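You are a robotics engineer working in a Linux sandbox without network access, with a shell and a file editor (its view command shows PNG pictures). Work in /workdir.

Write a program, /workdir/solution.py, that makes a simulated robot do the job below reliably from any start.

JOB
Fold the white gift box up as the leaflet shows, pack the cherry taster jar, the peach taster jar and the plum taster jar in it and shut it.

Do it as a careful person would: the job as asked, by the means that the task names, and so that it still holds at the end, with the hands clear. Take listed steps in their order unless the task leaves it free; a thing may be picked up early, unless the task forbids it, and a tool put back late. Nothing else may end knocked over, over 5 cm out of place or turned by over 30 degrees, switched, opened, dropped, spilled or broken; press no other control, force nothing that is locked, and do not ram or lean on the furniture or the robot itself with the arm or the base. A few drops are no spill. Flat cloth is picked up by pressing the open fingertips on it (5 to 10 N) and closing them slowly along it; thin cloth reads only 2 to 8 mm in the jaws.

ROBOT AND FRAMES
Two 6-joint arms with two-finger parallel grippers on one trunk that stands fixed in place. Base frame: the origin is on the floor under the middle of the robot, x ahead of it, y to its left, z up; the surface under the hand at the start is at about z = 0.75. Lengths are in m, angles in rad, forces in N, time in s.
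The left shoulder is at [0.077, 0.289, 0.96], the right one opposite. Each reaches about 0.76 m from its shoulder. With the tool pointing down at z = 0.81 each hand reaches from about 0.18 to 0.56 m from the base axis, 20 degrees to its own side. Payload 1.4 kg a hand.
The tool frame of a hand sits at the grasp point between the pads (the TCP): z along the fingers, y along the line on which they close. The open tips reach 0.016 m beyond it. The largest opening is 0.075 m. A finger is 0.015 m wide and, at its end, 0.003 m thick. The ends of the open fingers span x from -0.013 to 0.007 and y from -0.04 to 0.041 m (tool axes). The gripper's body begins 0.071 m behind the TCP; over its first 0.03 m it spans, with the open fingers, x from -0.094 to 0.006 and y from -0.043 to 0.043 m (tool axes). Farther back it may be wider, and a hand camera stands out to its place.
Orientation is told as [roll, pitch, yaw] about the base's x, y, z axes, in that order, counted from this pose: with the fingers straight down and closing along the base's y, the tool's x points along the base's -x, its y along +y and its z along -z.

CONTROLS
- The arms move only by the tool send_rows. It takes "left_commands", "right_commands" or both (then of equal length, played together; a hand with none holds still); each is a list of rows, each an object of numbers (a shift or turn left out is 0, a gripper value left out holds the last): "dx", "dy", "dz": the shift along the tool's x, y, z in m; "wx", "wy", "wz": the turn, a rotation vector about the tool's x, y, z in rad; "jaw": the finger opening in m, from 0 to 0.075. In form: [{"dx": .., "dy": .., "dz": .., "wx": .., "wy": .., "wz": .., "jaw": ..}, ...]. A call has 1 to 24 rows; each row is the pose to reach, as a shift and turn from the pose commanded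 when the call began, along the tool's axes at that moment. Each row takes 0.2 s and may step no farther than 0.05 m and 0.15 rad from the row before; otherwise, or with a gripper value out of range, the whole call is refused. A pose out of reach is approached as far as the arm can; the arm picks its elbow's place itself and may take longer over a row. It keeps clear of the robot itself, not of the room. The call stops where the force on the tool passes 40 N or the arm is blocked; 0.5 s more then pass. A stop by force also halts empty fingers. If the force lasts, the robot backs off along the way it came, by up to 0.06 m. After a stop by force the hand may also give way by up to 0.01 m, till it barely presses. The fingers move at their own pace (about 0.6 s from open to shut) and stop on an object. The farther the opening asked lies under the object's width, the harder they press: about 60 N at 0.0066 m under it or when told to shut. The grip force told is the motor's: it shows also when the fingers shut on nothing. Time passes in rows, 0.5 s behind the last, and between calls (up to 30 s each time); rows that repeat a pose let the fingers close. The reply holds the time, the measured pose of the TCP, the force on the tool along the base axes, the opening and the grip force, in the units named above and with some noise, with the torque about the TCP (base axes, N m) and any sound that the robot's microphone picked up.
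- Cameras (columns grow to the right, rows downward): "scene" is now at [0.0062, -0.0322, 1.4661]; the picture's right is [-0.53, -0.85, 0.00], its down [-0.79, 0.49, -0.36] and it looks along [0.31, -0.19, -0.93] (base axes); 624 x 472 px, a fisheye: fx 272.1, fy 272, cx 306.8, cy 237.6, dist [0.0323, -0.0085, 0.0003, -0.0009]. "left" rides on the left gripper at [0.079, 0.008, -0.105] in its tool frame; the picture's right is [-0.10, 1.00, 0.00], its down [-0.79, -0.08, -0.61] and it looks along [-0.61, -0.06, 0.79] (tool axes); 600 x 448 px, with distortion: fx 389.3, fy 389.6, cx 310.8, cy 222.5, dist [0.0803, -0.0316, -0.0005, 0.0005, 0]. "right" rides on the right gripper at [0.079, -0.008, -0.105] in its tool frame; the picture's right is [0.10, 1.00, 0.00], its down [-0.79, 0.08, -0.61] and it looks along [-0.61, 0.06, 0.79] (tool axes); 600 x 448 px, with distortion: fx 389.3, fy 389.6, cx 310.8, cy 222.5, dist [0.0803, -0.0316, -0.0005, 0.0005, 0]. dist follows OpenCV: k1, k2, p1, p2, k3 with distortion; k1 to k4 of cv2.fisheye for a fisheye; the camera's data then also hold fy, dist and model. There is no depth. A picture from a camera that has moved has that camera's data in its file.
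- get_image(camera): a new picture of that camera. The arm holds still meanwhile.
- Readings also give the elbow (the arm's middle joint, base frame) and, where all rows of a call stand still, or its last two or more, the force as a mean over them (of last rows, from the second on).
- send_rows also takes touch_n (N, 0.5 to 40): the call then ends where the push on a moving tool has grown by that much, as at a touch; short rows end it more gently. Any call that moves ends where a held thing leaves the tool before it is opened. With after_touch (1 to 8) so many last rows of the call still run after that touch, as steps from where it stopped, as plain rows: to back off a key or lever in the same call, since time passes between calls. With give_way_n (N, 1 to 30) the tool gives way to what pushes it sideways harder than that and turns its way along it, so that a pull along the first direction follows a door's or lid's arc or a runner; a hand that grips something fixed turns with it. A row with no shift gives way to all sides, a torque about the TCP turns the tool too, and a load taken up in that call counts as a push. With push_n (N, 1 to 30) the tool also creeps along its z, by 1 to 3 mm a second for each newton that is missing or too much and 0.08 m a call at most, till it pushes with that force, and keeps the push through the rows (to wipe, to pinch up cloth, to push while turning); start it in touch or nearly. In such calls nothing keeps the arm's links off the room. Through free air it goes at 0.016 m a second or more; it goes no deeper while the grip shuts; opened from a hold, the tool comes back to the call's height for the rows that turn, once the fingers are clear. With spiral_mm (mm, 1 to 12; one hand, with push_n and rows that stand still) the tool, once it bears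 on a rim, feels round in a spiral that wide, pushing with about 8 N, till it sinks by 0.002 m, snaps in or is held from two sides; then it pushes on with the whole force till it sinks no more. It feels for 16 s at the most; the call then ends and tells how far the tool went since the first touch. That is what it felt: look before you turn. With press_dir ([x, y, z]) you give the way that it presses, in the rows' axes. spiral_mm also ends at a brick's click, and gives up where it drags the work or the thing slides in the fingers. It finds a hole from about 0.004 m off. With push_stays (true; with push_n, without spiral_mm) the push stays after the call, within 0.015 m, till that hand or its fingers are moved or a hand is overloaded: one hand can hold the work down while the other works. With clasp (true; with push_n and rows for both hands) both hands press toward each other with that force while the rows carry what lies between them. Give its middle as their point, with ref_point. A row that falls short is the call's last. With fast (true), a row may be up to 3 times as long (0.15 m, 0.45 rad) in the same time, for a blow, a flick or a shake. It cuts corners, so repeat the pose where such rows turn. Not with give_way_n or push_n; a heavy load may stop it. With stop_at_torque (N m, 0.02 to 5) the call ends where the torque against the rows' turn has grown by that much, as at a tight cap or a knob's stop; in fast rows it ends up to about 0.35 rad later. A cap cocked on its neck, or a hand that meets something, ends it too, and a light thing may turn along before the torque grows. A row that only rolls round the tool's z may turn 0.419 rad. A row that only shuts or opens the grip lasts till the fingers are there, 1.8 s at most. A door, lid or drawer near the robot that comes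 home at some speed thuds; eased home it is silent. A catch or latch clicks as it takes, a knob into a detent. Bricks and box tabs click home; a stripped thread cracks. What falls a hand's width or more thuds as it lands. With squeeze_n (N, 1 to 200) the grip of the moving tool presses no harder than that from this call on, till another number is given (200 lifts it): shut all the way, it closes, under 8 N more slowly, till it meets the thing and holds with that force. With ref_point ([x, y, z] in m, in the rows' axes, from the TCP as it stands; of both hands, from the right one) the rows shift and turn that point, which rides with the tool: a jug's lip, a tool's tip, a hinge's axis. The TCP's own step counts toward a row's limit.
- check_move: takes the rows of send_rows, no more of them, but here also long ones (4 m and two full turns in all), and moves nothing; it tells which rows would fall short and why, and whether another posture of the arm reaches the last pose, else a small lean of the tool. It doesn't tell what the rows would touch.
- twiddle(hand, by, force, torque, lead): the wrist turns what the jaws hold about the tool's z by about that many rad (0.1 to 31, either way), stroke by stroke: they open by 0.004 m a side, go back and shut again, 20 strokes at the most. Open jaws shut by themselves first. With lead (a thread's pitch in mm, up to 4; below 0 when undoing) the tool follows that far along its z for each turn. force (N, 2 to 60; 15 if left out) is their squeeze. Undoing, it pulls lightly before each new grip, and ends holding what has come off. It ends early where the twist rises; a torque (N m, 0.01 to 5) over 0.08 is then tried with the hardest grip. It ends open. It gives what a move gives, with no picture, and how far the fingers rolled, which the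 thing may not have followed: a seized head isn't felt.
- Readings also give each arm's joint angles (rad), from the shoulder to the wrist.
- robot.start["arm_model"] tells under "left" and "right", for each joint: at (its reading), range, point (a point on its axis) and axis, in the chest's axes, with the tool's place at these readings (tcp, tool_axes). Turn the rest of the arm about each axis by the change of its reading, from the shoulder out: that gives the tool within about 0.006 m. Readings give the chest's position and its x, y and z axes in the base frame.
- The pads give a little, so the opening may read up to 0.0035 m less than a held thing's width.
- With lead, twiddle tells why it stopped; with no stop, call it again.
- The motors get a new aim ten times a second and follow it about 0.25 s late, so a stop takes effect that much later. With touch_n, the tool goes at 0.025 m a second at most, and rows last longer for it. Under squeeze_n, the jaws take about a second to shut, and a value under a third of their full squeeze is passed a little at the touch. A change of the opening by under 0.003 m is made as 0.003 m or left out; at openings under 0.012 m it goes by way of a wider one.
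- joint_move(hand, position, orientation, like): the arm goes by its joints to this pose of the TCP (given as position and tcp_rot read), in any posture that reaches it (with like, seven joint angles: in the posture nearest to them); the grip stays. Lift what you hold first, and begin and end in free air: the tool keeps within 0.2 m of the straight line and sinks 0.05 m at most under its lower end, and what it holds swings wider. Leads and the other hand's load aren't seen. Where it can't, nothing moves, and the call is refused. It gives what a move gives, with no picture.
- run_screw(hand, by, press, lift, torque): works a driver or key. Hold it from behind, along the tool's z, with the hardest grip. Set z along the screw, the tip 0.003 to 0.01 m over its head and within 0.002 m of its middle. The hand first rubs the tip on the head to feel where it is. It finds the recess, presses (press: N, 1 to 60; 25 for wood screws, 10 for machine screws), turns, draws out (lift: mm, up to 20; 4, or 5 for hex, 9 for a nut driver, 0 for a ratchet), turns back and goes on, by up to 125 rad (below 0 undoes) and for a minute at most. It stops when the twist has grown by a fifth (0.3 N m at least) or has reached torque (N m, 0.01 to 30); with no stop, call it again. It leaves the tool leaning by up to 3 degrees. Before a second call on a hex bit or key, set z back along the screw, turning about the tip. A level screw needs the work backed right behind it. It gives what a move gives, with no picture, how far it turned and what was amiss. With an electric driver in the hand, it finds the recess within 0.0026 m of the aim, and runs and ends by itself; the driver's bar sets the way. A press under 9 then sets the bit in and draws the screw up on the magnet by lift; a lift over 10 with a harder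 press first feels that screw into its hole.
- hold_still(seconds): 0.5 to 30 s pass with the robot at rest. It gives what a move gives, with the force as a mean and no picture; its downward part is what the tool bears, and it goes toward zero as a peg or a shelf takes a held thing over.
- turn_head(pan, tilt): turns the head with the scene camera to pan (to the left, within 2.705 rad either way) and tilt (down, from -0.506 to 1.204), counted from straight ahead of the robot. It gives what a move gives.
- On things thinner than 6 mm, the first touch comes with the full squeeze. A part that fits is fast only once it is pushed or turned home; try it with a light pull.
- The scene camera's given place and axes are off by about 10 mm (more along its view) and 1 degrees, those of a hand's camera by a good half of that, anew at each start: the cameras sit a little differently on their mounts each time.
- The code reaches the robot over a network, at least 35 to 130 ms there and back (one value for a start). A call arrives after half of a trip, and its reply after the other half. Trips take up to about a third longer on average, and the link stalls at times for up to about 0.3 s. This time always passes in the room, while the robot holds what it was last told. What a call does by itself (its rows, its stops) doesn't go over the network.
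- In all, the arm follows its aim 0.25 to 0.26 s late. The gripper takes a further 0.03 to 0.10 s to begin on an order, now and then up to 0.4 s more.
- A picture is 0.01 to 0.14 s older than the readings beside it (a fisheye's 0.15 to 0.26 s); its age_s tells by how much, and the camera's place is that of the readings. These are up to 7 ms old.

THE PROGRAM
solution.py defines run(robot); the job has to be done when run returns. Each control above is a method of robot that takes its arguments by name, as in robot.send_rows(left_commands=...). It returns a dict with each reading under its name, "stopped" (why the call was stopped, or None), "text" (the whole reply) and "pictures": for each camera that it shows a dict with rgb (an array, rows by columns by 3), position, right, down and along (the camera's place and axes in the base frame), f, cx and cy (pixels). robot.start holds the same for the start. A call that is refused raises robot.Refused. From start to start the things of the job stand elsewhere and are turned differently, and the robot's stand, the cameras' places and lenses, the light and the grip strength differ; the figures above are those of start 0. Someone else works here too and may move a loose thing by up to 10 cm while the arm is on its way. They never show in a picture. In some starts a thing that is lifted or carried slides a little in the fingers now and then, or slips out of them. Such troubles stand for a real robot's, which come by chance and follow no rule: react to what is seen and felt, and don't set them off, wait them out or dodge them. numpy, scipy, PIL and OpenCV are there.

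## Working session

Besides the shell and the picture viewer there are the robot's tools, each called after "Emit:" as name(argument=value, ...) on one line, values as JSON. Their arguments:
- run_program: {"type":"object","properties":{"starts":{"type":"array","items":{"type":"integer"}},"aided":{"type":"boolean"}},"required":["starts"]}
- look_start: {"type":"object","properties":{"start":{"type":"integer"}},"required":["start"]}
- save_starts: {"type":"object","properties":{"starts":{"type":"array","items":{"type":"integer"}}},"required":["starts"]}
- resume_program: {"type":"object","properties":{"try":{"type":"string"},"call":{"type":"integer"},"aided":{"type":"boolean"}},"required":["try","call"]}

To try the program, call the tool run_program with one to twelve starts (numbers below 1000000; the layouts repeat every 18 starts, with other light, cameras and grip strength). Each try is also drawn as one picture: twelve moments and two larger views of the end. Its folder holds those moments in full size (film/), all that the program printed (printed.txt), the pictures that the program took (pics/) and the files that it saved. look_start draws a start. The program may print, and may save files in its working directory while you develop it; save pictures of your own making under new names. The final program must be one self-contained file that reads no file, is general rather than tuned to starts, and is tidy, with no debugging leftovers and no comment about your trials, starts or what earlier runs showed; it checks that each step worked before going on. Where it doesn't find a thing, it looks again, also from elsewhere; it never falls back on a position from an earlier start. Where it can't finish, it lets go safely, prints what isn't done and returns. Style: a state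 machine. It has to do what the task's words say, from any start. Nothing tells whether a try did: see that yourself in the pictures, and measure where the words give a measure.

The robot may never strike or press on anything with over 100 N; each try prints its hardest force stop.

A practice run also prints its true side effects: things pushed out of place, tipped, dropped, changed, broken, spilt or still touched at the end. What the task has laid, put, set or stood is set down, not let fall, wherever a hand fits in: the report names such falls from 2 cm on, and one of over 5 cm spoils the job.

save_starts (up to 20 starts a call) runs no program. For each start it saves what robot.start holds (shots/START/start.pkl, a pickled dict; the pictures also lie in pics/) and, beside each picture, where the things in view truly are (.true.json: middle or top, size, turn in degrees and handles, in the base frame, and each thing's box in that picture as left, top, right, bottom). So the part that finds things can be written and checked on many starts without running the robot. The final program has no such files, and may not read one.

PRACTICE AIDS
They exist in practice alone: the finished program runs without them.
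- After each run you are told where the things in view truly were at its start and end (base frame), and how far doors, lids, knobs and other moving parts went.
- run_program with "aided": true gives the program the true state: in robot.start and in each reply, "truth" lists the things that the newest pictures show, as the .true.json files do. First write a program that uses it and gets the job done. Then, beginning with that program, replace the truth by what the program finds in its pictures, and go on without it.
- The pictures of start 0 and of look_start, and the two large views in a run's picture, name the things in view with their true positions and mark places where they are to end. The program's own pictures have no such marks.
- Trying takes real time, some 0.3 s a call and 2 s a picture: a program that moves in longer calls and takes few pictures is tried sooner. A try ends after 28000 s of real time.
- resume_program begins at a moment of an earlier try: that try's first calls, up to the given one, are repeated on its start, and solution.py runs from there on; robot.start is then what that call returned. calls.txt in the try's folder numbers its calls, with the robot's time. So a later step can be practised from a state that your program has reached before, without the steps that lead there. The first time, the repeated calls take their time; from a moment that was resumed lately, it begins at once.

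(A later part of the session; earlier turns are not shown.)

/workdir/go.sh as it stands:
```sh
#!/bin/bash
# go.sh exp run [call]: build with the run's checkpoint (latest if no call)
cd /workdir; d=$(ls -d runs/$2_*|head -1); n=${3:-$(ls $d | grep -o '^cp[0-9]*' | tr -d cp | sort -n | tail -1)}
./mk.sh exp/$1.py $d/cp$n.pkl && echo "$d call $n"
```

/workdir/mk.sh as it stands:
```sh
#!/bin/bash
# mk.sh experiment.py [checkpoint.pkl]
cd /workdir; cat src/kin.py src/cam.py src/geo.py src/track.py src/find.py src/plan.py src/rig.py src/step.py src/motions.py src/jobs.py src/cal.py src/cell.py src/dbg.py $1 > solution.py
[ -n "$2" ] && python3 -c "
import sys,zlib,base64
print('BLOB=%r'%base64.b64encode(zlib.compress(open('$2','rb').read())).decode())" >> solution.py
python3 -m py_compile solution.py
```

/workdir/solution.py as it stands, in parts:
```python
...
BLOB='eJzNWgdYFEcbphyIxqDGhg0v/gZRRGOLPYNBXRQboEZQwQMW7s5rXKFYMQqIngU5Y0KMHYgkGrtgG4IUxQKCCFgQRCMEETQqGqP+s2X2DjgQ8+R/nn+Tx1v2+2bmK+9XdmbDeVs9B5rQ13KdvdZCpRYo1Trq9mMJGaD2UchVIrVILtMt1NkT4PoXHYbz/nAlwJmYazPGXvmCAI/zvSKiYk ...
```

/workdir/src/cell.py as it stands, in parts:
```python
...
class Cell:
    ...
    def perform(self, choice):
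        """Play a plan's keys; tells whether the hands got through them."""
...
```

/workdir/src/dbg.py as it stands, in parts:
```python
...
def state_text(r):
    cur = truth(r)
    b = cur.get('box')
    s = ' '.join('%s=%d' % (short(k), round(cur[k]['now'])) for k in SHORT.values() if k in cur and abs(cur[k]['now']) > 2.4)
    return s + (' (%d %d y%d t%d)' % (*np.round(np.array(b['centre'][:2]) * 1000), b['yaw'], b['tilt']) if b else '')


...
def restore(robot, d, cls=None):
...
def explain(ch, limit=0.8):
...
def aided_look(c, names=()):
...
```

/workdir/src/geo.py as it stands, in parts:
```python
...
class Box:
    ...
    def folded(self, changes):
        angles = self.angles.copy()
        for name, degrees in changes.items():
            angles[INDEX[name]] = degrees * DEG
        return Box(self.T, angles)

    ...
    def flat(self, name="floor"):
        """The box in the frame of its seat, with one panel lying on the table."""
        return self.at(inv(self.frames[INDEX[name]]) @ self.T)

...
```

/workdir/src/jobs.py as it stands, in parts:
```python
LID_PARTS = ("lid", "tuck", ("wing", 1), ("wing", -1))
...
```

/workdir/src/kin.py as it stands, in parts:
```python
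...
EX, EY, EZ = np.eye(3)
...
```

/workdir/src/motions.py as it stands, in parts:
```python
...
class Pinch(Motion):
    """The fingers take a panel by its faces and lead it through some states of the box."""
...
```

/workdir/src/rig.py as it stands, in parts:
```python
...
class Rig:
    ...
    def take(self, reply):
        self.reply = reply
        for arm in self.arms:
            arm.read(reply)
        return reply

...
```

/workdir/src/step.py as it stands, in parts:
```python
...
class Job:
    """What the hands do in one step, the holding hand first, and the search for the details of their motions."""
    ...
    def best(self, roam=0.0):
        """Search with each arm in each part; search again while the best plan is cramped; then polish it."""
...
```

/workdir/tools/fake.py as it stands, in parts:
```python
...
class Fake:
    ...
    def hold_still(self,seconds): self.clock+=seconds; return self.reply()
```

```bash
cd /workdir && cat > exp/e21.py <<'E'
def run(robot):
    global VERBOSE
    VERBOSE=False
    c=restore(robot,BLOB)
    real=c.rig.move_together
    for dwell in (0,0,30,30):
        def spy(m,**k):
            ok=real(m,**k)
            if k.get('rest')==5 and 'squeeze_n' not in k:
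                if dwell: c.rig.take(c.rig.robot.hold_still(seconds=dwell))
                print('  top',state_text(c.rig.reply))
            return ok
        c.rig.move_together=spy
        box=c.box; flat=box.flat()
        states=[flat.folded({'back':a}) for a in list(np.linspace(box['back'],143,4)[1:])+[115,box['back']+3]]
        ch=Job(c,Pinch(box,LID_PARTS,(-125,125),(150,258),(-np.pi,0),states,np.outer([1,2.5,4,2,0],-EZ))).best()
        if ch.room<0.3: explain(ch); break
        c.perform(ch); print('dwell',dwell,state_text(c.rig.reply))
        aided_look(c)
    c.rig.take(c.rig.robot.hold_still(seconds=30)); print(state_text(c.rig.reply))
E
./go.sh e21 038 188
```

```text
runs/038_start2 call 188
```

Emit:
resume_program(try="038_start2", call=188, aided=true)

```text
start 2: the program ran to its end; ended at 755 s after 59 calls; force stops 0; side effects: none; picture: runs/039_start2/film.png
truly, at the start (base frame, m): white gift box middle [0.389, 0.171, 0.751], turned -64.0 degrees; cherry taster jar middle [0.385, -0.25, 0.773], turned -68.0 degrees; white gift box inside top [0.393, 0.173, 0.753], turned -64.0 degrees; peach taster jar middle [0.459, -0.22, 0.773], turned -68.0 degrees; plum taster jar middle [0.533, -0.189, 0.773], turned -68.0 degrees; white gift box front wall middle [0.315, 0.136, 0.751], turned to 0.0 degrees (shut 90.0, open 0.0); white gift box right front ear middle [0.365, 0.035, 0.751], turned to -0.0 degrees (shut 90.0, open 0.0); white gift box left front ear middle [0.267, 0.238, 0.751], turned to -0.0 degrees (shut 90.0, open 0.0); white gift box right outer wall middle [0.443, 0.06, 0.751], turned to -0.0 degrees (shut 90.0, open 0.0); white gift box left outer wall middle [0.335, 0.283, 0.751], turned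 to -0.0 degrees (shut 90.0, open 0.0); white gift box back wall middle [0.463, 0.207, 0.751], turned to -0.0 degrees (shut 90.0, open 0.0); white gift box right wall top middle [0.458, 0.029, 0.751], turned to -0.0 degrees (shut 90.0, open 0.0); white gift box left wall top middle [0.32, 0.313, 0.751], turned to -0.0 degrees (shut 90.0, open 0.0); white gift box right back ear middle [0.51, 0.105, 0.751], turned to 0.0 degrees (shut 90.0, open 0.0); white gift box right inner wall middle [0.472, 0.0, 0.751], turned to -0.0 degrees (shut 90.0, open 0.0); white gift box left back ear middle [0.412, 0.308, 0.751], turned to 0.0 degrees (shut 90.0, open 0.0)
truly, at the end (base frame, m): white gift box middle [0.45, 0.054, 0.751], turned -5.0 degrees; cherry taster jar middle [0.385, -0.25, 0.773], turned -68.0 degrees; white gift box inside top [0.45, 0.058, 0.753], turned -5.0 degrees; peach taster jar middle [0.459, -0.22, 0.773], turned -68.0 degrees; plum taster jar middle [0.533, -0.189, 0.773], turned -68.0 degrees; white gift box left lid wing middle [0.351, 0.12, 0.861], turned to 0.1 degrees (shut 90.0, open 0.0); white gift box tuck flap middle [0.454, 0.104, 0.938], turned to -0.4 degrees (shut 90.0, open 0.0); white gift box left back ear middle [0.342, 0.12, 0.78], turned to -1.3 degrees (shut 90.0, open 0.0); white gift box lid middle [0.455, 0.112, 0.861], turned to 16.3 degrees (shut 90.0, open 0.0); taster jar tray middle [0.459, -0.22, 0.755], turned -68.0 degrees; white gift box front wall middle [0.444, -0.024, 0.764], turned to 23.9 degrees (shut 90.0, open 0.0); white gift box left wall top middle [0.293, 0.067, 0.752], turned to 0.2 degrees (shut 90.0, open 0.0); white gift box left inner wall middle [0.26, 0.07, 0.753], turned to 0.0 degrees (shut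 90.0, open 0.0); white gift box left outer wall middle [0.326, 0.064, 0.752], turned to 0.6 degrees (shut 90.0, open 0.0); white gift box right front ear middle [0.556, -0.032, 0.763], turned to 0.0 degrees (shut 90.0, open 0.0); white gift box back wall middle [0.454, 0.111, 0.782], turned to 79.6 degrees (shut 90.0, open 0.0)
truly, parts that move: white gift box front wall turns from 90 (shut) to 0 (open) degrees: 0 at the start, 0 to 29.7 on the way, 23.9 at the end; white gift box right front ear turns from 90 (shut) to 0 (open) degrees: -0 at the start, -0 to -0 on the way, 0 at the end; white gift box left front ear turns from 90 (shut) to 0 (open) degrees: -0 at the start, -2.1 to 0.4 on the way, 0.3 at the end; white gift box right outer wall turns from 90 (shut) to 0 (open) degrees: -0 at the start, -0 to 0.5 on the way, 0.2 at the end; white gift box left outer wall turns from 90 (shut) to 0 (open) degrees: -0 at the start, -0 to 0.6 on the way, 0.6 at the end; white gift box back wall turns from 90 (shut) to 0 (open) degrees: -0 at the start, -0 to 139.7 on the way, 79.6 at the end; white gift box right wall top turns from 90 (shut) to 0 (open) degrees: -0 at the start, -0 to 0.1 on the way, 0.1 at the end; white gift box left wall top turns from 90 (shut) to 0 (open) degrees: -0 at the start, -0 to 1.1 on the way, 0.2 at the end
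  top F=24 B=136 L=27 TK=-6 (434 62 y-2 t0)
dwell 0 F=24 B=74 L=15 (441 55 y-4 t0)
look 202: F=23 B=74 L=15 TK=-2 box(0.433 0.052 0.749 y-4 t0) share 0.89 off [ 0.1 -0.1  0.3 -0.5  0.7 -0.8]
  top F=24 B=136 L=28 TK=-6 (440 61 y-2 t0)
dwell 0 F=24 B=77 L=16 (443 56 y-4 t0)
look 216: F=23 B=77 L=15 rbe=-1 lbe=-1 box(0.434 0.054 0.750 y-4 t0) share 0.81 off [ 0.2 -0.1  0.2 -1.6  1.6  0.2]
  top F=24 B=136 L=28 TK=-6 lbe=-3 (441 61 y-3 t0)
dwell 30 F=24 B=79 L=16 (445 56 y-4 t0)
look 231: F=23 B=79 L=15 rbe=-2 lbe=-1 box(0.436 0.053 0.750 y-5 t0) share 0.88 off [ 0.1 -0.1 -0.1 -1.7  0.4 -0.2]
  top F=24 B=137 L=28 TK=-7 lbe=-3 (443 63 y-3 t0)
dwell 30 F=24 B=80 L=16 (450 54 y-5 t0)
look 246: F=23 B=80 L=16 box(0.441 0.053 0.749 y-5 t0) share 0.88 off [ 0.1 -0.1  0.6 -1.2  1.8 -0.6]
F=24 B=80 L=16 (450 54 y-5 t0)
```

```bash
cd /workdir && ls && ls src exp tools && wc -l src/*.py && cat mk.sh go.sh show.sh
```

```text
__pycache__
exp
go.sh
last.sh
mk.sh
old
pics
runs
shots
show.sh
solution.py
src
start0
tools
view
exp:
e1.py
e10.py
e11.py
e12.py
e13.py
e14.py
e15.py
e16.py
e17.py
e18.py
e19.py
e2.py
e20.py
e21.py
e3.py
e4.py
e5.py
e6.py
e7.py
e8.py
e9.py

src:
cal.py
cam.py
cell.py
dbg.py
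find.py
geo.py
jobs.py
kin.py
motions.py
plan.py
rig.py
rig0.py
step.py
track.py

tools:
cal1.py
cal2.py
cal3.py
cal4.py
cal5.py
cal6.py
cal7.py
common.py
fake.py
montage.py
outline.py
plan_view.py
t1.py
t10.py
t2.py
t3.py
t4.py
t5.py
t6.py
t7.py
t8.py
t9.py
   77 src/cal.py
   58 src/cam.py
  178 src/cell.py
  147 src/dbg.py
   80 src/find.py
  120 src/geo.py
   30 src/jobs.py
  231 src/kin.py
  163 src/motions.py
  178 src/plan.py
   89 src/rig.py
  120 src/rig0.py
  116 src/step.py
  156 src/track.py
 1743 total
#!/bin/bash
# mk.sh experiment.py [checkpoint.pkl]
cd /workdir; cat src/kin.py src/cam.py src/geo.py src/track.py src/find.py src/plan.py src/rig.py src/step.py src/motions.py src/jobs.py src/cal.py src/cell.py src/dbg.py $1 > solution.py
[ -n "$2" ] && python3 -c "
import sys,zlib,base64
print('BLOB=%r'%base64.b64encode(zlib.compress(open('$2','rb').read())).decode())" >> solution.py
python3 -m py_compile solution.py
#!/bin/bash
# go.sh exp run [call]: build with the run's checkpoint (latest if no call)
cd /workdir; d=$(ls -d runs/$2_*|head -1); n=${3:-$(ls $d | grep -o '^cp[0-9]*' | tr -d cp | sort -n | tail -1)}
./mk.sh exp/$1.py $d/cp$n.pkl && echo "$d call $n"
#!/bin/bash
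cat $(ls -d /workdir/runs/* | tail -1)/printed.txt | cut -c1-${1:-220}
```

```bash
cd /workdir && cat src/kin.py src/cam.py src/geo.py
```

```text
import re
from itertools import groupby

import numpy as np
import cv2
from scipy.optimize import least_squares
from scipy.spatial.transform import Rotation

MM = 0.001
DEG = np.pi / 180
TABLE = 0.75
DOWN = np.diag([-1.0, 1.0, -1.0])
EX, EY, EZ = np.eye(3)
RANDOM = np.random.default_rng(0)


# ---------------------------------------------------------------- poses (single or stacked)

def norm(v):
    return np.linalg.norm(v, axis=-1)


def unit(v):
    return np.asarray(v, float) / (norm(v)[..., None] + 1e-12)


def vec(*parts):
    return np.stack(np.broadcast_arrays(*parts), -1).astype(float)


def wrap(a):
    return (a + np.pi) % (2 * np.pi) - np.pi


def turn(v):
    """The rotation matrix of a rotation vector."""
    x, y, z = np.moveaxis(unit(v), -1, 0)
    K = vec(0, -z, y, z, 0, -x, -y, x, 0).reshape(x.shape + (3, 3))
    a = norm(v)[..., None, None]
    return np.eye(3) + np.sin(a) * K + (1 - np.cos(a)) * (K @ K)


def rotvec(R):
    return Rotation.from_matrix(R).as_rotvec()


def pose(R, p):
    T = np.zeros(np.broadcast_shapes(np.shape(R)[:-2], np.shape(p)[:-1]) + (4, 4))
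    T[..., :3, :3], T[..., :3, 3], T[..., 3, 3] = R, p, 1
    return T


def rotate(T, v):
    return (T[..., :3, :3] @ np.asarray(v, float)[..., None])[..., 0]


def inv(T):
    R = np.swapaxes(T[..., :3, :3], -1, -2)
    return pose(R, -rotate(R, T[..., :3, 3]))


def apply(T, pts):
    """Carry one point, or rows of points, by a pose."""
    if np.ndim(pts) == 1:
        return rotate(T, pts) + T[..., :3, 3]
    return pts @ np.swapaxes(T[..., :3, :3], -1, -2) + T[..., None, :3, 3]


def shifted(T, d):
    return pose(T[..., :3, :3], T[..., :3, 3] + d)


def nudged(T, d):
    """A pose turned about its own origin by d[:3] and shifted by d[3:], both in the base's axes."""
    return pose(turn(d[:3]) @ T[:3, :3], T[:3, 3] + d[3:])


def difference(A, B):
    """The nudge that takes B to A."""
    return np.r_[rotvec(A[:3, :3] @ B[:3, :3].T), A[:3, 3] - B[:3, 3]]


def on_table(x, y, yaw):
    return pose(turn(vec(0, 0, yaw)), vec(x, y, TABLE))


def heading(T):
    return np.arctan2(T[1, 0], T[0, 0])


# ---------------------------------------------------------------- arms

class Chain:
    """Kinematics of one arm: a yaw joint, three pitch joints, a side bend and a roll."""
    LIVE = [0, 1, 3, 4, 5, 6]

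    def __init__(self, start, side):
        m = start["arm_model"][side]
        chest = pose(np.array(start["chest axes"]).T, start["chest position"])
        self.at = np.array(m["at"])[self.LIVE]
        self.lo, self.hi = np.array(m["range"])[self.LIVE].T
        self.point = P = apply(chest, np.array(m["point"])[self.LIVE])
        self.axis = unit(rotate(chest, np.array(m["axis"])[self.LIVE]))
        self.tool = chest @ pose(Rotation.from_matrix(np.array(m["tool_axes"]).T).as_matrix(), m["tcp"])
        wrist = P[5] + self.axis[5] * ((P[4] - P[5]) @ self.axis[5])
        self.wrist = apply(inv(self.tool), wrist)
        self.shoulder = norm(P[1, :2] - P[0, :2]), P[1, 2]
        self.links = norm(P[2] - P[1]), norm(P[3] - P[2]), norm(wrist - P[3])
        self.zero = self.angles(self.tool)[0]
        self.sign = np.sign(np.diag(self.angles(self.forward(self.at + 0.02 * np.eye(6))[0])[0] - self.zero))

    def forward(self, q):
        """The tool's pose, and a point and the direction of each joint's axis."""
        turns = turn(self.axis * (q - self.at)[..., None])
        T, points, axes = pose(np.eye(3), np.zeros(q.shape[:-1] + (3,))), [], []
        for i, point in enumerate(self.point):
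            points.append(apply(T, point))
            axes.append(rotate(T, self.axis[i]))
            T = T @ pose(turns[..., i, :, :], point - turns[..., i, :, :] @ point)
        return T @ self.tool, np.stack(points, -2), np.stack(axes, -2)

    def angles(self, T):
        """Geometric joint angles for tool poses, and the length of reach left over."""
        R, W = T[..., :3, :3], apply(T, self.wrist)
        dx, dy = W[..., 0] - self.point[0, 0], W[..., 1] - self.point[0, 1]
        yaw = np.arctan2(dy, dx)
        c, s = np.cos(yaw)[..., None], np.sin(yaw)[..., None]
        out, side = R[..., 0, :] * c + R[..., 1, :] * s, R[..., 1, :] * c - R[..., 0, :] * s
        dip = np.arctan2(-R[..., 2, 2], out[..., 2])
        upper, fore, hand = self.links
        r = np.hypot(dx, dy) - hand * np.cos(dip) - self.shoulder[0]
        z = W[..., 2] + hand * np.sin(dip) - self.shoulder[1]
        span, aim = np.hypot(r, z), np.arctan2(-z, r)
        first = aim - np.arccos(np.clip((upper ** 2 + span ** 2 - fore ** 2) / (2 * upper * span), -1, 1))
        second = aim + np.arccos(np.clip((fore ** 2 + span ** 2 - upper ** 2) / (2 * fore * span), -1, 1))
        u = -out * np.sin(dip)[..., None] - R[..., 2, :] * np.cos(dip)[..., None]
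        bend, roll = np.arcsin(np.clip(side[..., 2], -1, 1)), np.arctan2(u[..., 1], u[..., 0])
        return vec(yaw, first, second - first, dip - second, bend, roll), upper + fore - span

    def inverse(self, T):
        """Joint angles for tool poses, and the length of reach left over."""
        g, spare = self.angles(T)
        middle = (self.lo + self.hi) / 2
        return middle + wrap(self.at + self.sign * (g - self.zero) - middle), spare


TIP = np.array([0, 0, 16 * MM])
WIDE = 75 * MM
STIFFNESS = np.array([80.0, 80, 80, 10, 10, 10])


class Arm:
    """One arm: its readings, and how its true pose differs from them."""
    # Joint offsets (6), sag of the four loaded joints (4), lean (2) and shift (3) of the base, camera mount (6).
    USUAL = np.r_[np.zeros(6), 0.0012, 0.001, 0.008, 0.01, 0, -0.019, np.zeros(9)]
    SPREAD = np.r_[0.008, 0.01, 0.01, 0.06, 0.04, 0.04, 0.0007, 0.0007, 0.004, 0.004,
                   0.006, 0.006, 0.02, 0.012, 0.012, 0.012, 0.012, 0.012, 0.004, 0.004, 0.006]

    def __init__(self, start, side):
        self.side, self.chain = side, Chain(start, side)
        self.error = self.USUAL.copy()
        self.read(start)
        self.aim, self.jaw = self.reading, self.gap
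        self.lens = View(start["pictures"][side])
        self.nominal_mount = inv(self.reading) @ self.lens.T
        self.load, self.astray = None, False

    def read(self, reply):
        s = self.side
        self.reading = pose(Rotation.from_euler("xyz", reply[s + "_tcp_rot"]).as_matrix() @ DOWN, reply[s + "_position"])
        self.gap, self.grip = reply[s + "_finger_gap"], reply[s + "_finger_force"]

    def base(self):
        R, foot = turn(np.r_[self.error[10:12], 0]), self.chain.point[0]
        return pose(R, foot - R @ foot + self.error[12:15])

    def bend(self, q):
        """True joint angles less their readings."""
        T, P, axes = self.chain.forward(q)
        masses = [(1.2, (P[..., 1, :] + P[..., 2, :]) / 2, 2), (1.0, (P[..., 2, :] + P[..., 3, :]) / 2, 3),
                  (0.5, P[..., 4, :], 4), (1.2, apply(T, [-0.038, 0, -0.115]), 5)]
        weight = sum((np.cross(c[..., None, :] - P, -9.81 * m * EZ) * axes).sum(-1) * (np.arange(6) < n) for m, c, n in masses)
        return self.error[:6] + weight * np.r_[0, self.error[6:10], 0]

    def true_joints(self, reading):
        q = self.chain.inverse(reading)[0]
        return q + self.bend(q)

    def tool_at(self, q):
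        return self.base() @ self.chain.forward(q)[0]

    @property
    def q(self):
        return self.true_joints(self.reading)

    @property
    def tool(self):
        return self.tool_at(self.q)

    @property
    def mount(self):
        return self.nominal_mount @ pose(turn(self.error[15:18]), self.error[18:])

    def camera(self, read):
        """The true pose of the hand's camera, from the pose that comes with a picture."""
        return self.tool_at(self.true_joints(read @ inv(self.nominal_mount))) @ self.mount

    def solve(self, T):
        """True joint angles for true tool poses, and their least distance from a limit (below 0: out of reach)."""
        q, spare = self.chain.inverse(inv(self.base()) @ T)
        return q, np.minimum(self.leeway(q), 10 * spare - 0.05)

    def leeway(self, q):
        offset = self.error[:6]
        return np.minimum(q - self.chain.lo - np.maximum(offset, 0), self.chain.hi + np.minimum(offset, 0) - q).min(-1)

    def levers(self, q):
        """How each joint moves the fingertips."""
        T, points, axes = self.chain.forward(q)
        return np.cross(axes, apply(T, TIP)[..., None, :] - points)

    def give(self, q, force):
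        """How far the soft joints trail their aims while the fingertips exert a force."""
        return (self.levers(q) * np.asarray(force)[..., None, :]).sum(-1) / STIFFNESS

    def push(self):
        """The force that the fingertips exert, from how far the joints trail their aims."""
        q = self.chain.inverse(self.reading)[0]
        trust = 1 / np.array([0.6, 0.8, 0.6, 0.1, 0.1, 0.1])
        torque = STIFFNESS * (self.chain.inverse(self.aim)[0] - q)
        return np.linalg.lstsq(self.levers(q) * trust[:, None], torque * trust, rcond=None)[0]


# ---------------------------------------------------------------- cameras

class View:
    """A picture with its camera model."""

    def __init__(self, pic):
        self.rgb = pic["rgb"]
        R = np.array([pic["right"], pic["down"], pic["along"]], float).T
        self.T = pose(Rotation.from_matrix(R).as_matrix(), pic["position"])
        self.f = np.array([pic["f"], pic.get("fy", pic["f"])], float)
        self.c = np.array([pic["cx"], pic["cy"]], float)
        self.k = np.r_[pic.get("dist", []), np.zeros(5)][:5]
        self.fisheye = pic.get("model") == "fisheye"
        self.size = np.array(self.rgb.shape[1::-1])

    def pixels(self, P):
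        """Pixels of points given in the camera's own frame."""
        k = self.k
        if self.fisheye:
            r = np.hypot(P[..., 0], P[..., 1]) + 1e-12
            a = np.arctan2(r, P[..., 2])
            s = a * a
            xy = P[..., :2] * (a * (1 + s * (k[0] + s * (k[1] + s * (k[2] + s * k[3])))) / r)[..., None]
        else:
            xy = P[..., :2] / np.maximum(P[..., 2:], 1e-3)
            x, y = xy[..., 0], xy[..., 1]
            s = np.minimum(x * x + y * y, 1.5)
            g = 1 + s * (k[0] + s * (k[1] + s * k[4]))
            xy = np.stack([x * g + 2 * k[2] * x * y + k[3] * (s + 2 * x * x),
                           y * g + k[2] * (s + 2 * y * y) + 2 * k[3] * x * y], -1)
        return xy * self.f + self.c

    def project(self, pts, T=None):
        return self.pixels(apply(inv(self.T if T is None else T), pts))

    def rays(self, px):
        """Unit rays through pixels, in the camera's own frame."""
        px = np.asarray(px, float).reshape(-1, 1, 2)
        K = np.array([[self.f[0], 0, self.c[0]], [0, self.f[1], self.c[1]], [0, 0, 1]])
        if self.fisheye:
            xy = cv2.fisheye.undistortPoints(px, K, self.k[:4].copy())
        else:
            xy = cv2.undistortPoints(px, K, self.k)
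        d = np.c_[xy.reshape(-1, 2), np.ones(len(px))]
        return d / np.linalg.norm(d, axis=1, keepdims=True)

    def on_level(self, px, z, T=None):
        """Where the rays through pixels meet the level z."""
        T = self.T if T is None else T
        d = self.rays(px) @ T[:3, :3].T
        return T[:3, 3] + d * ((z - T[2, 3]) / d[:, 2])[:, None]

    def sample(self, pts, img=None, T=None):
        """The picture's values at a 2-d array of points."""
        px = self.project(pts, T).astype(np.float32)
        return cv2.remap(self.rgb if img is None else img, px[..., 0], px[..., 1], cv2.INTER_LINEAR)


# ---------------------------------------------------------------- the box

CARD = 3 * MM
CREASE = 1.9  # N m to be asked for per metre of crease


class Panel:
    """One panel of the flat blank: its outline, and the crease that joins it to its parent."""

    def __init__(self, name, parent, pivot, out, outline, creases):
        self.name, self.parent = name, parent
        self.pivot = np.r_[np.array(pivot) * MM, CARD / 2]
        self.out = np.r_[out, 0.0]
        self.axis = np.cross(self.out, EZ)
        self.outline = np.array(outline, float) * MM
        self.creases = creases
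        self.moment = CREASE * np.ptp(self.outline @ self.axis[:2])
        hull = cv2.convexHull(self.outline.astype(np.float32))[:, 0]
        along = np.roll(hull, -1, 0) - hull
        self.normals = unit(np.c_[along[:, 1], -along[:, 0]]).astype(np.float32)
        self.offsets = (self.normals * hull).sum(1)

    def beyond(self, pts):
        """How far points (3 by n) of the flat frame lie outside the outline."""
        return (self.normals @ pts[:2] - self.offsets[:, None]).max(0)


def make_panels():
    """The mailer's blank; x runs along the front wall, y toward the lid, sizes in millimetres."""
    def both(half):
        return half + [(-x, y) for x, y in half[::-1]]

    def flip(outline, sx, sy=1):
        return [(sx * x, sy * y) for x, y in outline]

    ear = [(90.5, 54.3), (133, 54.3), (137.2, 58.5), (137.2, 94.4), (112.3, 108.7), (90.5, 110.3)]
    wing = [(82.5, 114.5), (90, 116), (99, 119.5), (108, 125.3), (117, 133.5), (125, 143.5), (133.7, 156.5),
            (133.7, 186.8), (82.5, 205)]
    inner = [(160.8, -48.7), (219.8, -45.7), (219.8, -9), (222.8, -9), (222.8, 9), (219.8, 9), (219.8, 45.7), (160.8, 48.7)]
    notch = [(90.5, -51.5), (90.5, -112.4), (10.5, -112.4), (7.4, -105), (0.1, -101.9)]
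    tuck = [(77.4, 211.4), (77.4, 245.5), (74.6, 256), (66.9, 263.7), (56.4, 266.5)]
    panels = [Panel("floor", None, (0, 0), (1, 0), both([(93.3, -51.5), (93.3, 51.5)]), (0, 1, 2, 3)),
              Panel("front", "floor", (0, -51.5), (0, -1), both(notch), (0, 8, 9)),
              Panel("back", "floor", (0, 51.5), (0, 1), both([(90.5, 51.5), (90.5, 112.4)]), (0, 1, 2, 3)),
              Panel("lid", "back", (0, 112.4), (0, 1), both([(82.5, 112.4), (82.5, 211.4)]), (0, 1, 2, 3)),
              Panel("tuck", "lid", (0, 211.4), (0, 1), both(tuck), (9,))]
    for s in (1, -1):
        out = (s, 0)
        panels += [
            Panel(("front ear", s), "front", (89.6 * s, 0), out, flip(ear, s, -1), (5,)),
            Panel(("back ear", s), "back", (89.6 * s, 0), out, flip(ear, s), (5,)),
            Panel(("wing", s), "lid", (81.6 * s, 0), out, flip(wing, s), (8,)),
            Panel(("outer", s), "floor", (93.3 * s, 0), out,
                  flip([(93.3, -52.8), (154.3, -52.8), (154.3, 52.8), (93.3, 52.8)], s), (1, 3)),
            Panel(("top", s), ("outer", s), (154.3 * s, 0), out,
                  flip([(154.3, -49), (160.8, -49), (160.8, 49), (154.3, 49)], s), (1, 3)),
            Panel(("inner", s), ("top", s), (160.8 * s, 0), out, flip(inner, s), (7,))]
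    return panels


PANELS = make_panels()
INDEX = {p.name: i for i, p in enumerate(PANELS)}
CREASE_AXES = np.array([p.axis for p in PANELS])


class Box:
    """The pose of the box's floor, the angle of every crease, and where these carry each panel."""

    def __init__(self, T, angles=None):
        self.T = T
        self.angles = np.zeros(len(PANELS)) if angles is None else np.array(angles, float)
        frames = [T]
        for p, R in zip(PANELS[1:], turn(CREASE_AXES * self.angles[:, None])[1:]):
            frames.append(frames[INDEX[p.parent]] @ pose(R, p.pivot - R @ p.pivot))
        self.frames = np.array(frames)

    def __getitem__(self, name):
        return self.angles[INDEX[name]] / DEG

    def folded(self, changes):
        angles = self.angles.copy()
        for name, degrees in changes.items():
            angles[INDEX[name]] = degrees * DEG
        return Box(self.T, angles)

    def at(self, T):
        return Box(T, self.angles)

    def spot(self, name, x, y, z):
        """Where a point of a panel is, given in millimetres on the flat blank; z is 0 on its outer face."""
        return rotate(self.frames[INDEX[name]], vec(x, y, z) * MM) + self.frames[INDEX[name], :3, 3]

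    def corners(self):
        return [apply(F, np.c_[p.outline, np.zeros(len(p.outline))]) for p, F in zip(PANELS, self.frames)]

    def seat(self):
        """Where the floor lies when it is pressed flat on the table."""
        normal = self.T[:3, 2]
        level = turn(unit(np.cross(normal, EZ)) * np.arccos(min(normal[2], 1))) @ self.T[:3, :3]
        low = np.array([0, -np.sign(self.T[2, 1]) * 51.5 * MM, 0])
        return on_table(*(apply(self.T, low) - level @ low)[:2], heading(level))

    def flat(self, name="floor"):
        """The box in the frame of its seat, with one panel lying on the table."""
        return self.at(inv(self.frames[INDEX[name]]) @ self.T)

    def local(self):
        return self.at(inv(self.seat()) @ self.T)

    def distance(self, pts, touched=(), free=False):
        """How far points (3 by n) in the seat's frame are from the table and from every raised panel."""
        nearest = pts[2] - CARD / 2
        for p, F, corners in zip(PANELS, inv(self.frames).astype(np.float32), self.corners()):
            if corners[:, 2].max() > CARD:
                flat = F[:3, :3] @ pts + F[:3, 3:]
                gap = np.sqrt(np.maximum(p.beyond(flat), 0) ** 2 + (flat[2] - CARD / 2) ** 2)
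                nearest = np.minimum(nearest, gap + free if p.name in touched else gap)
        return nearest - CARD / 2
```

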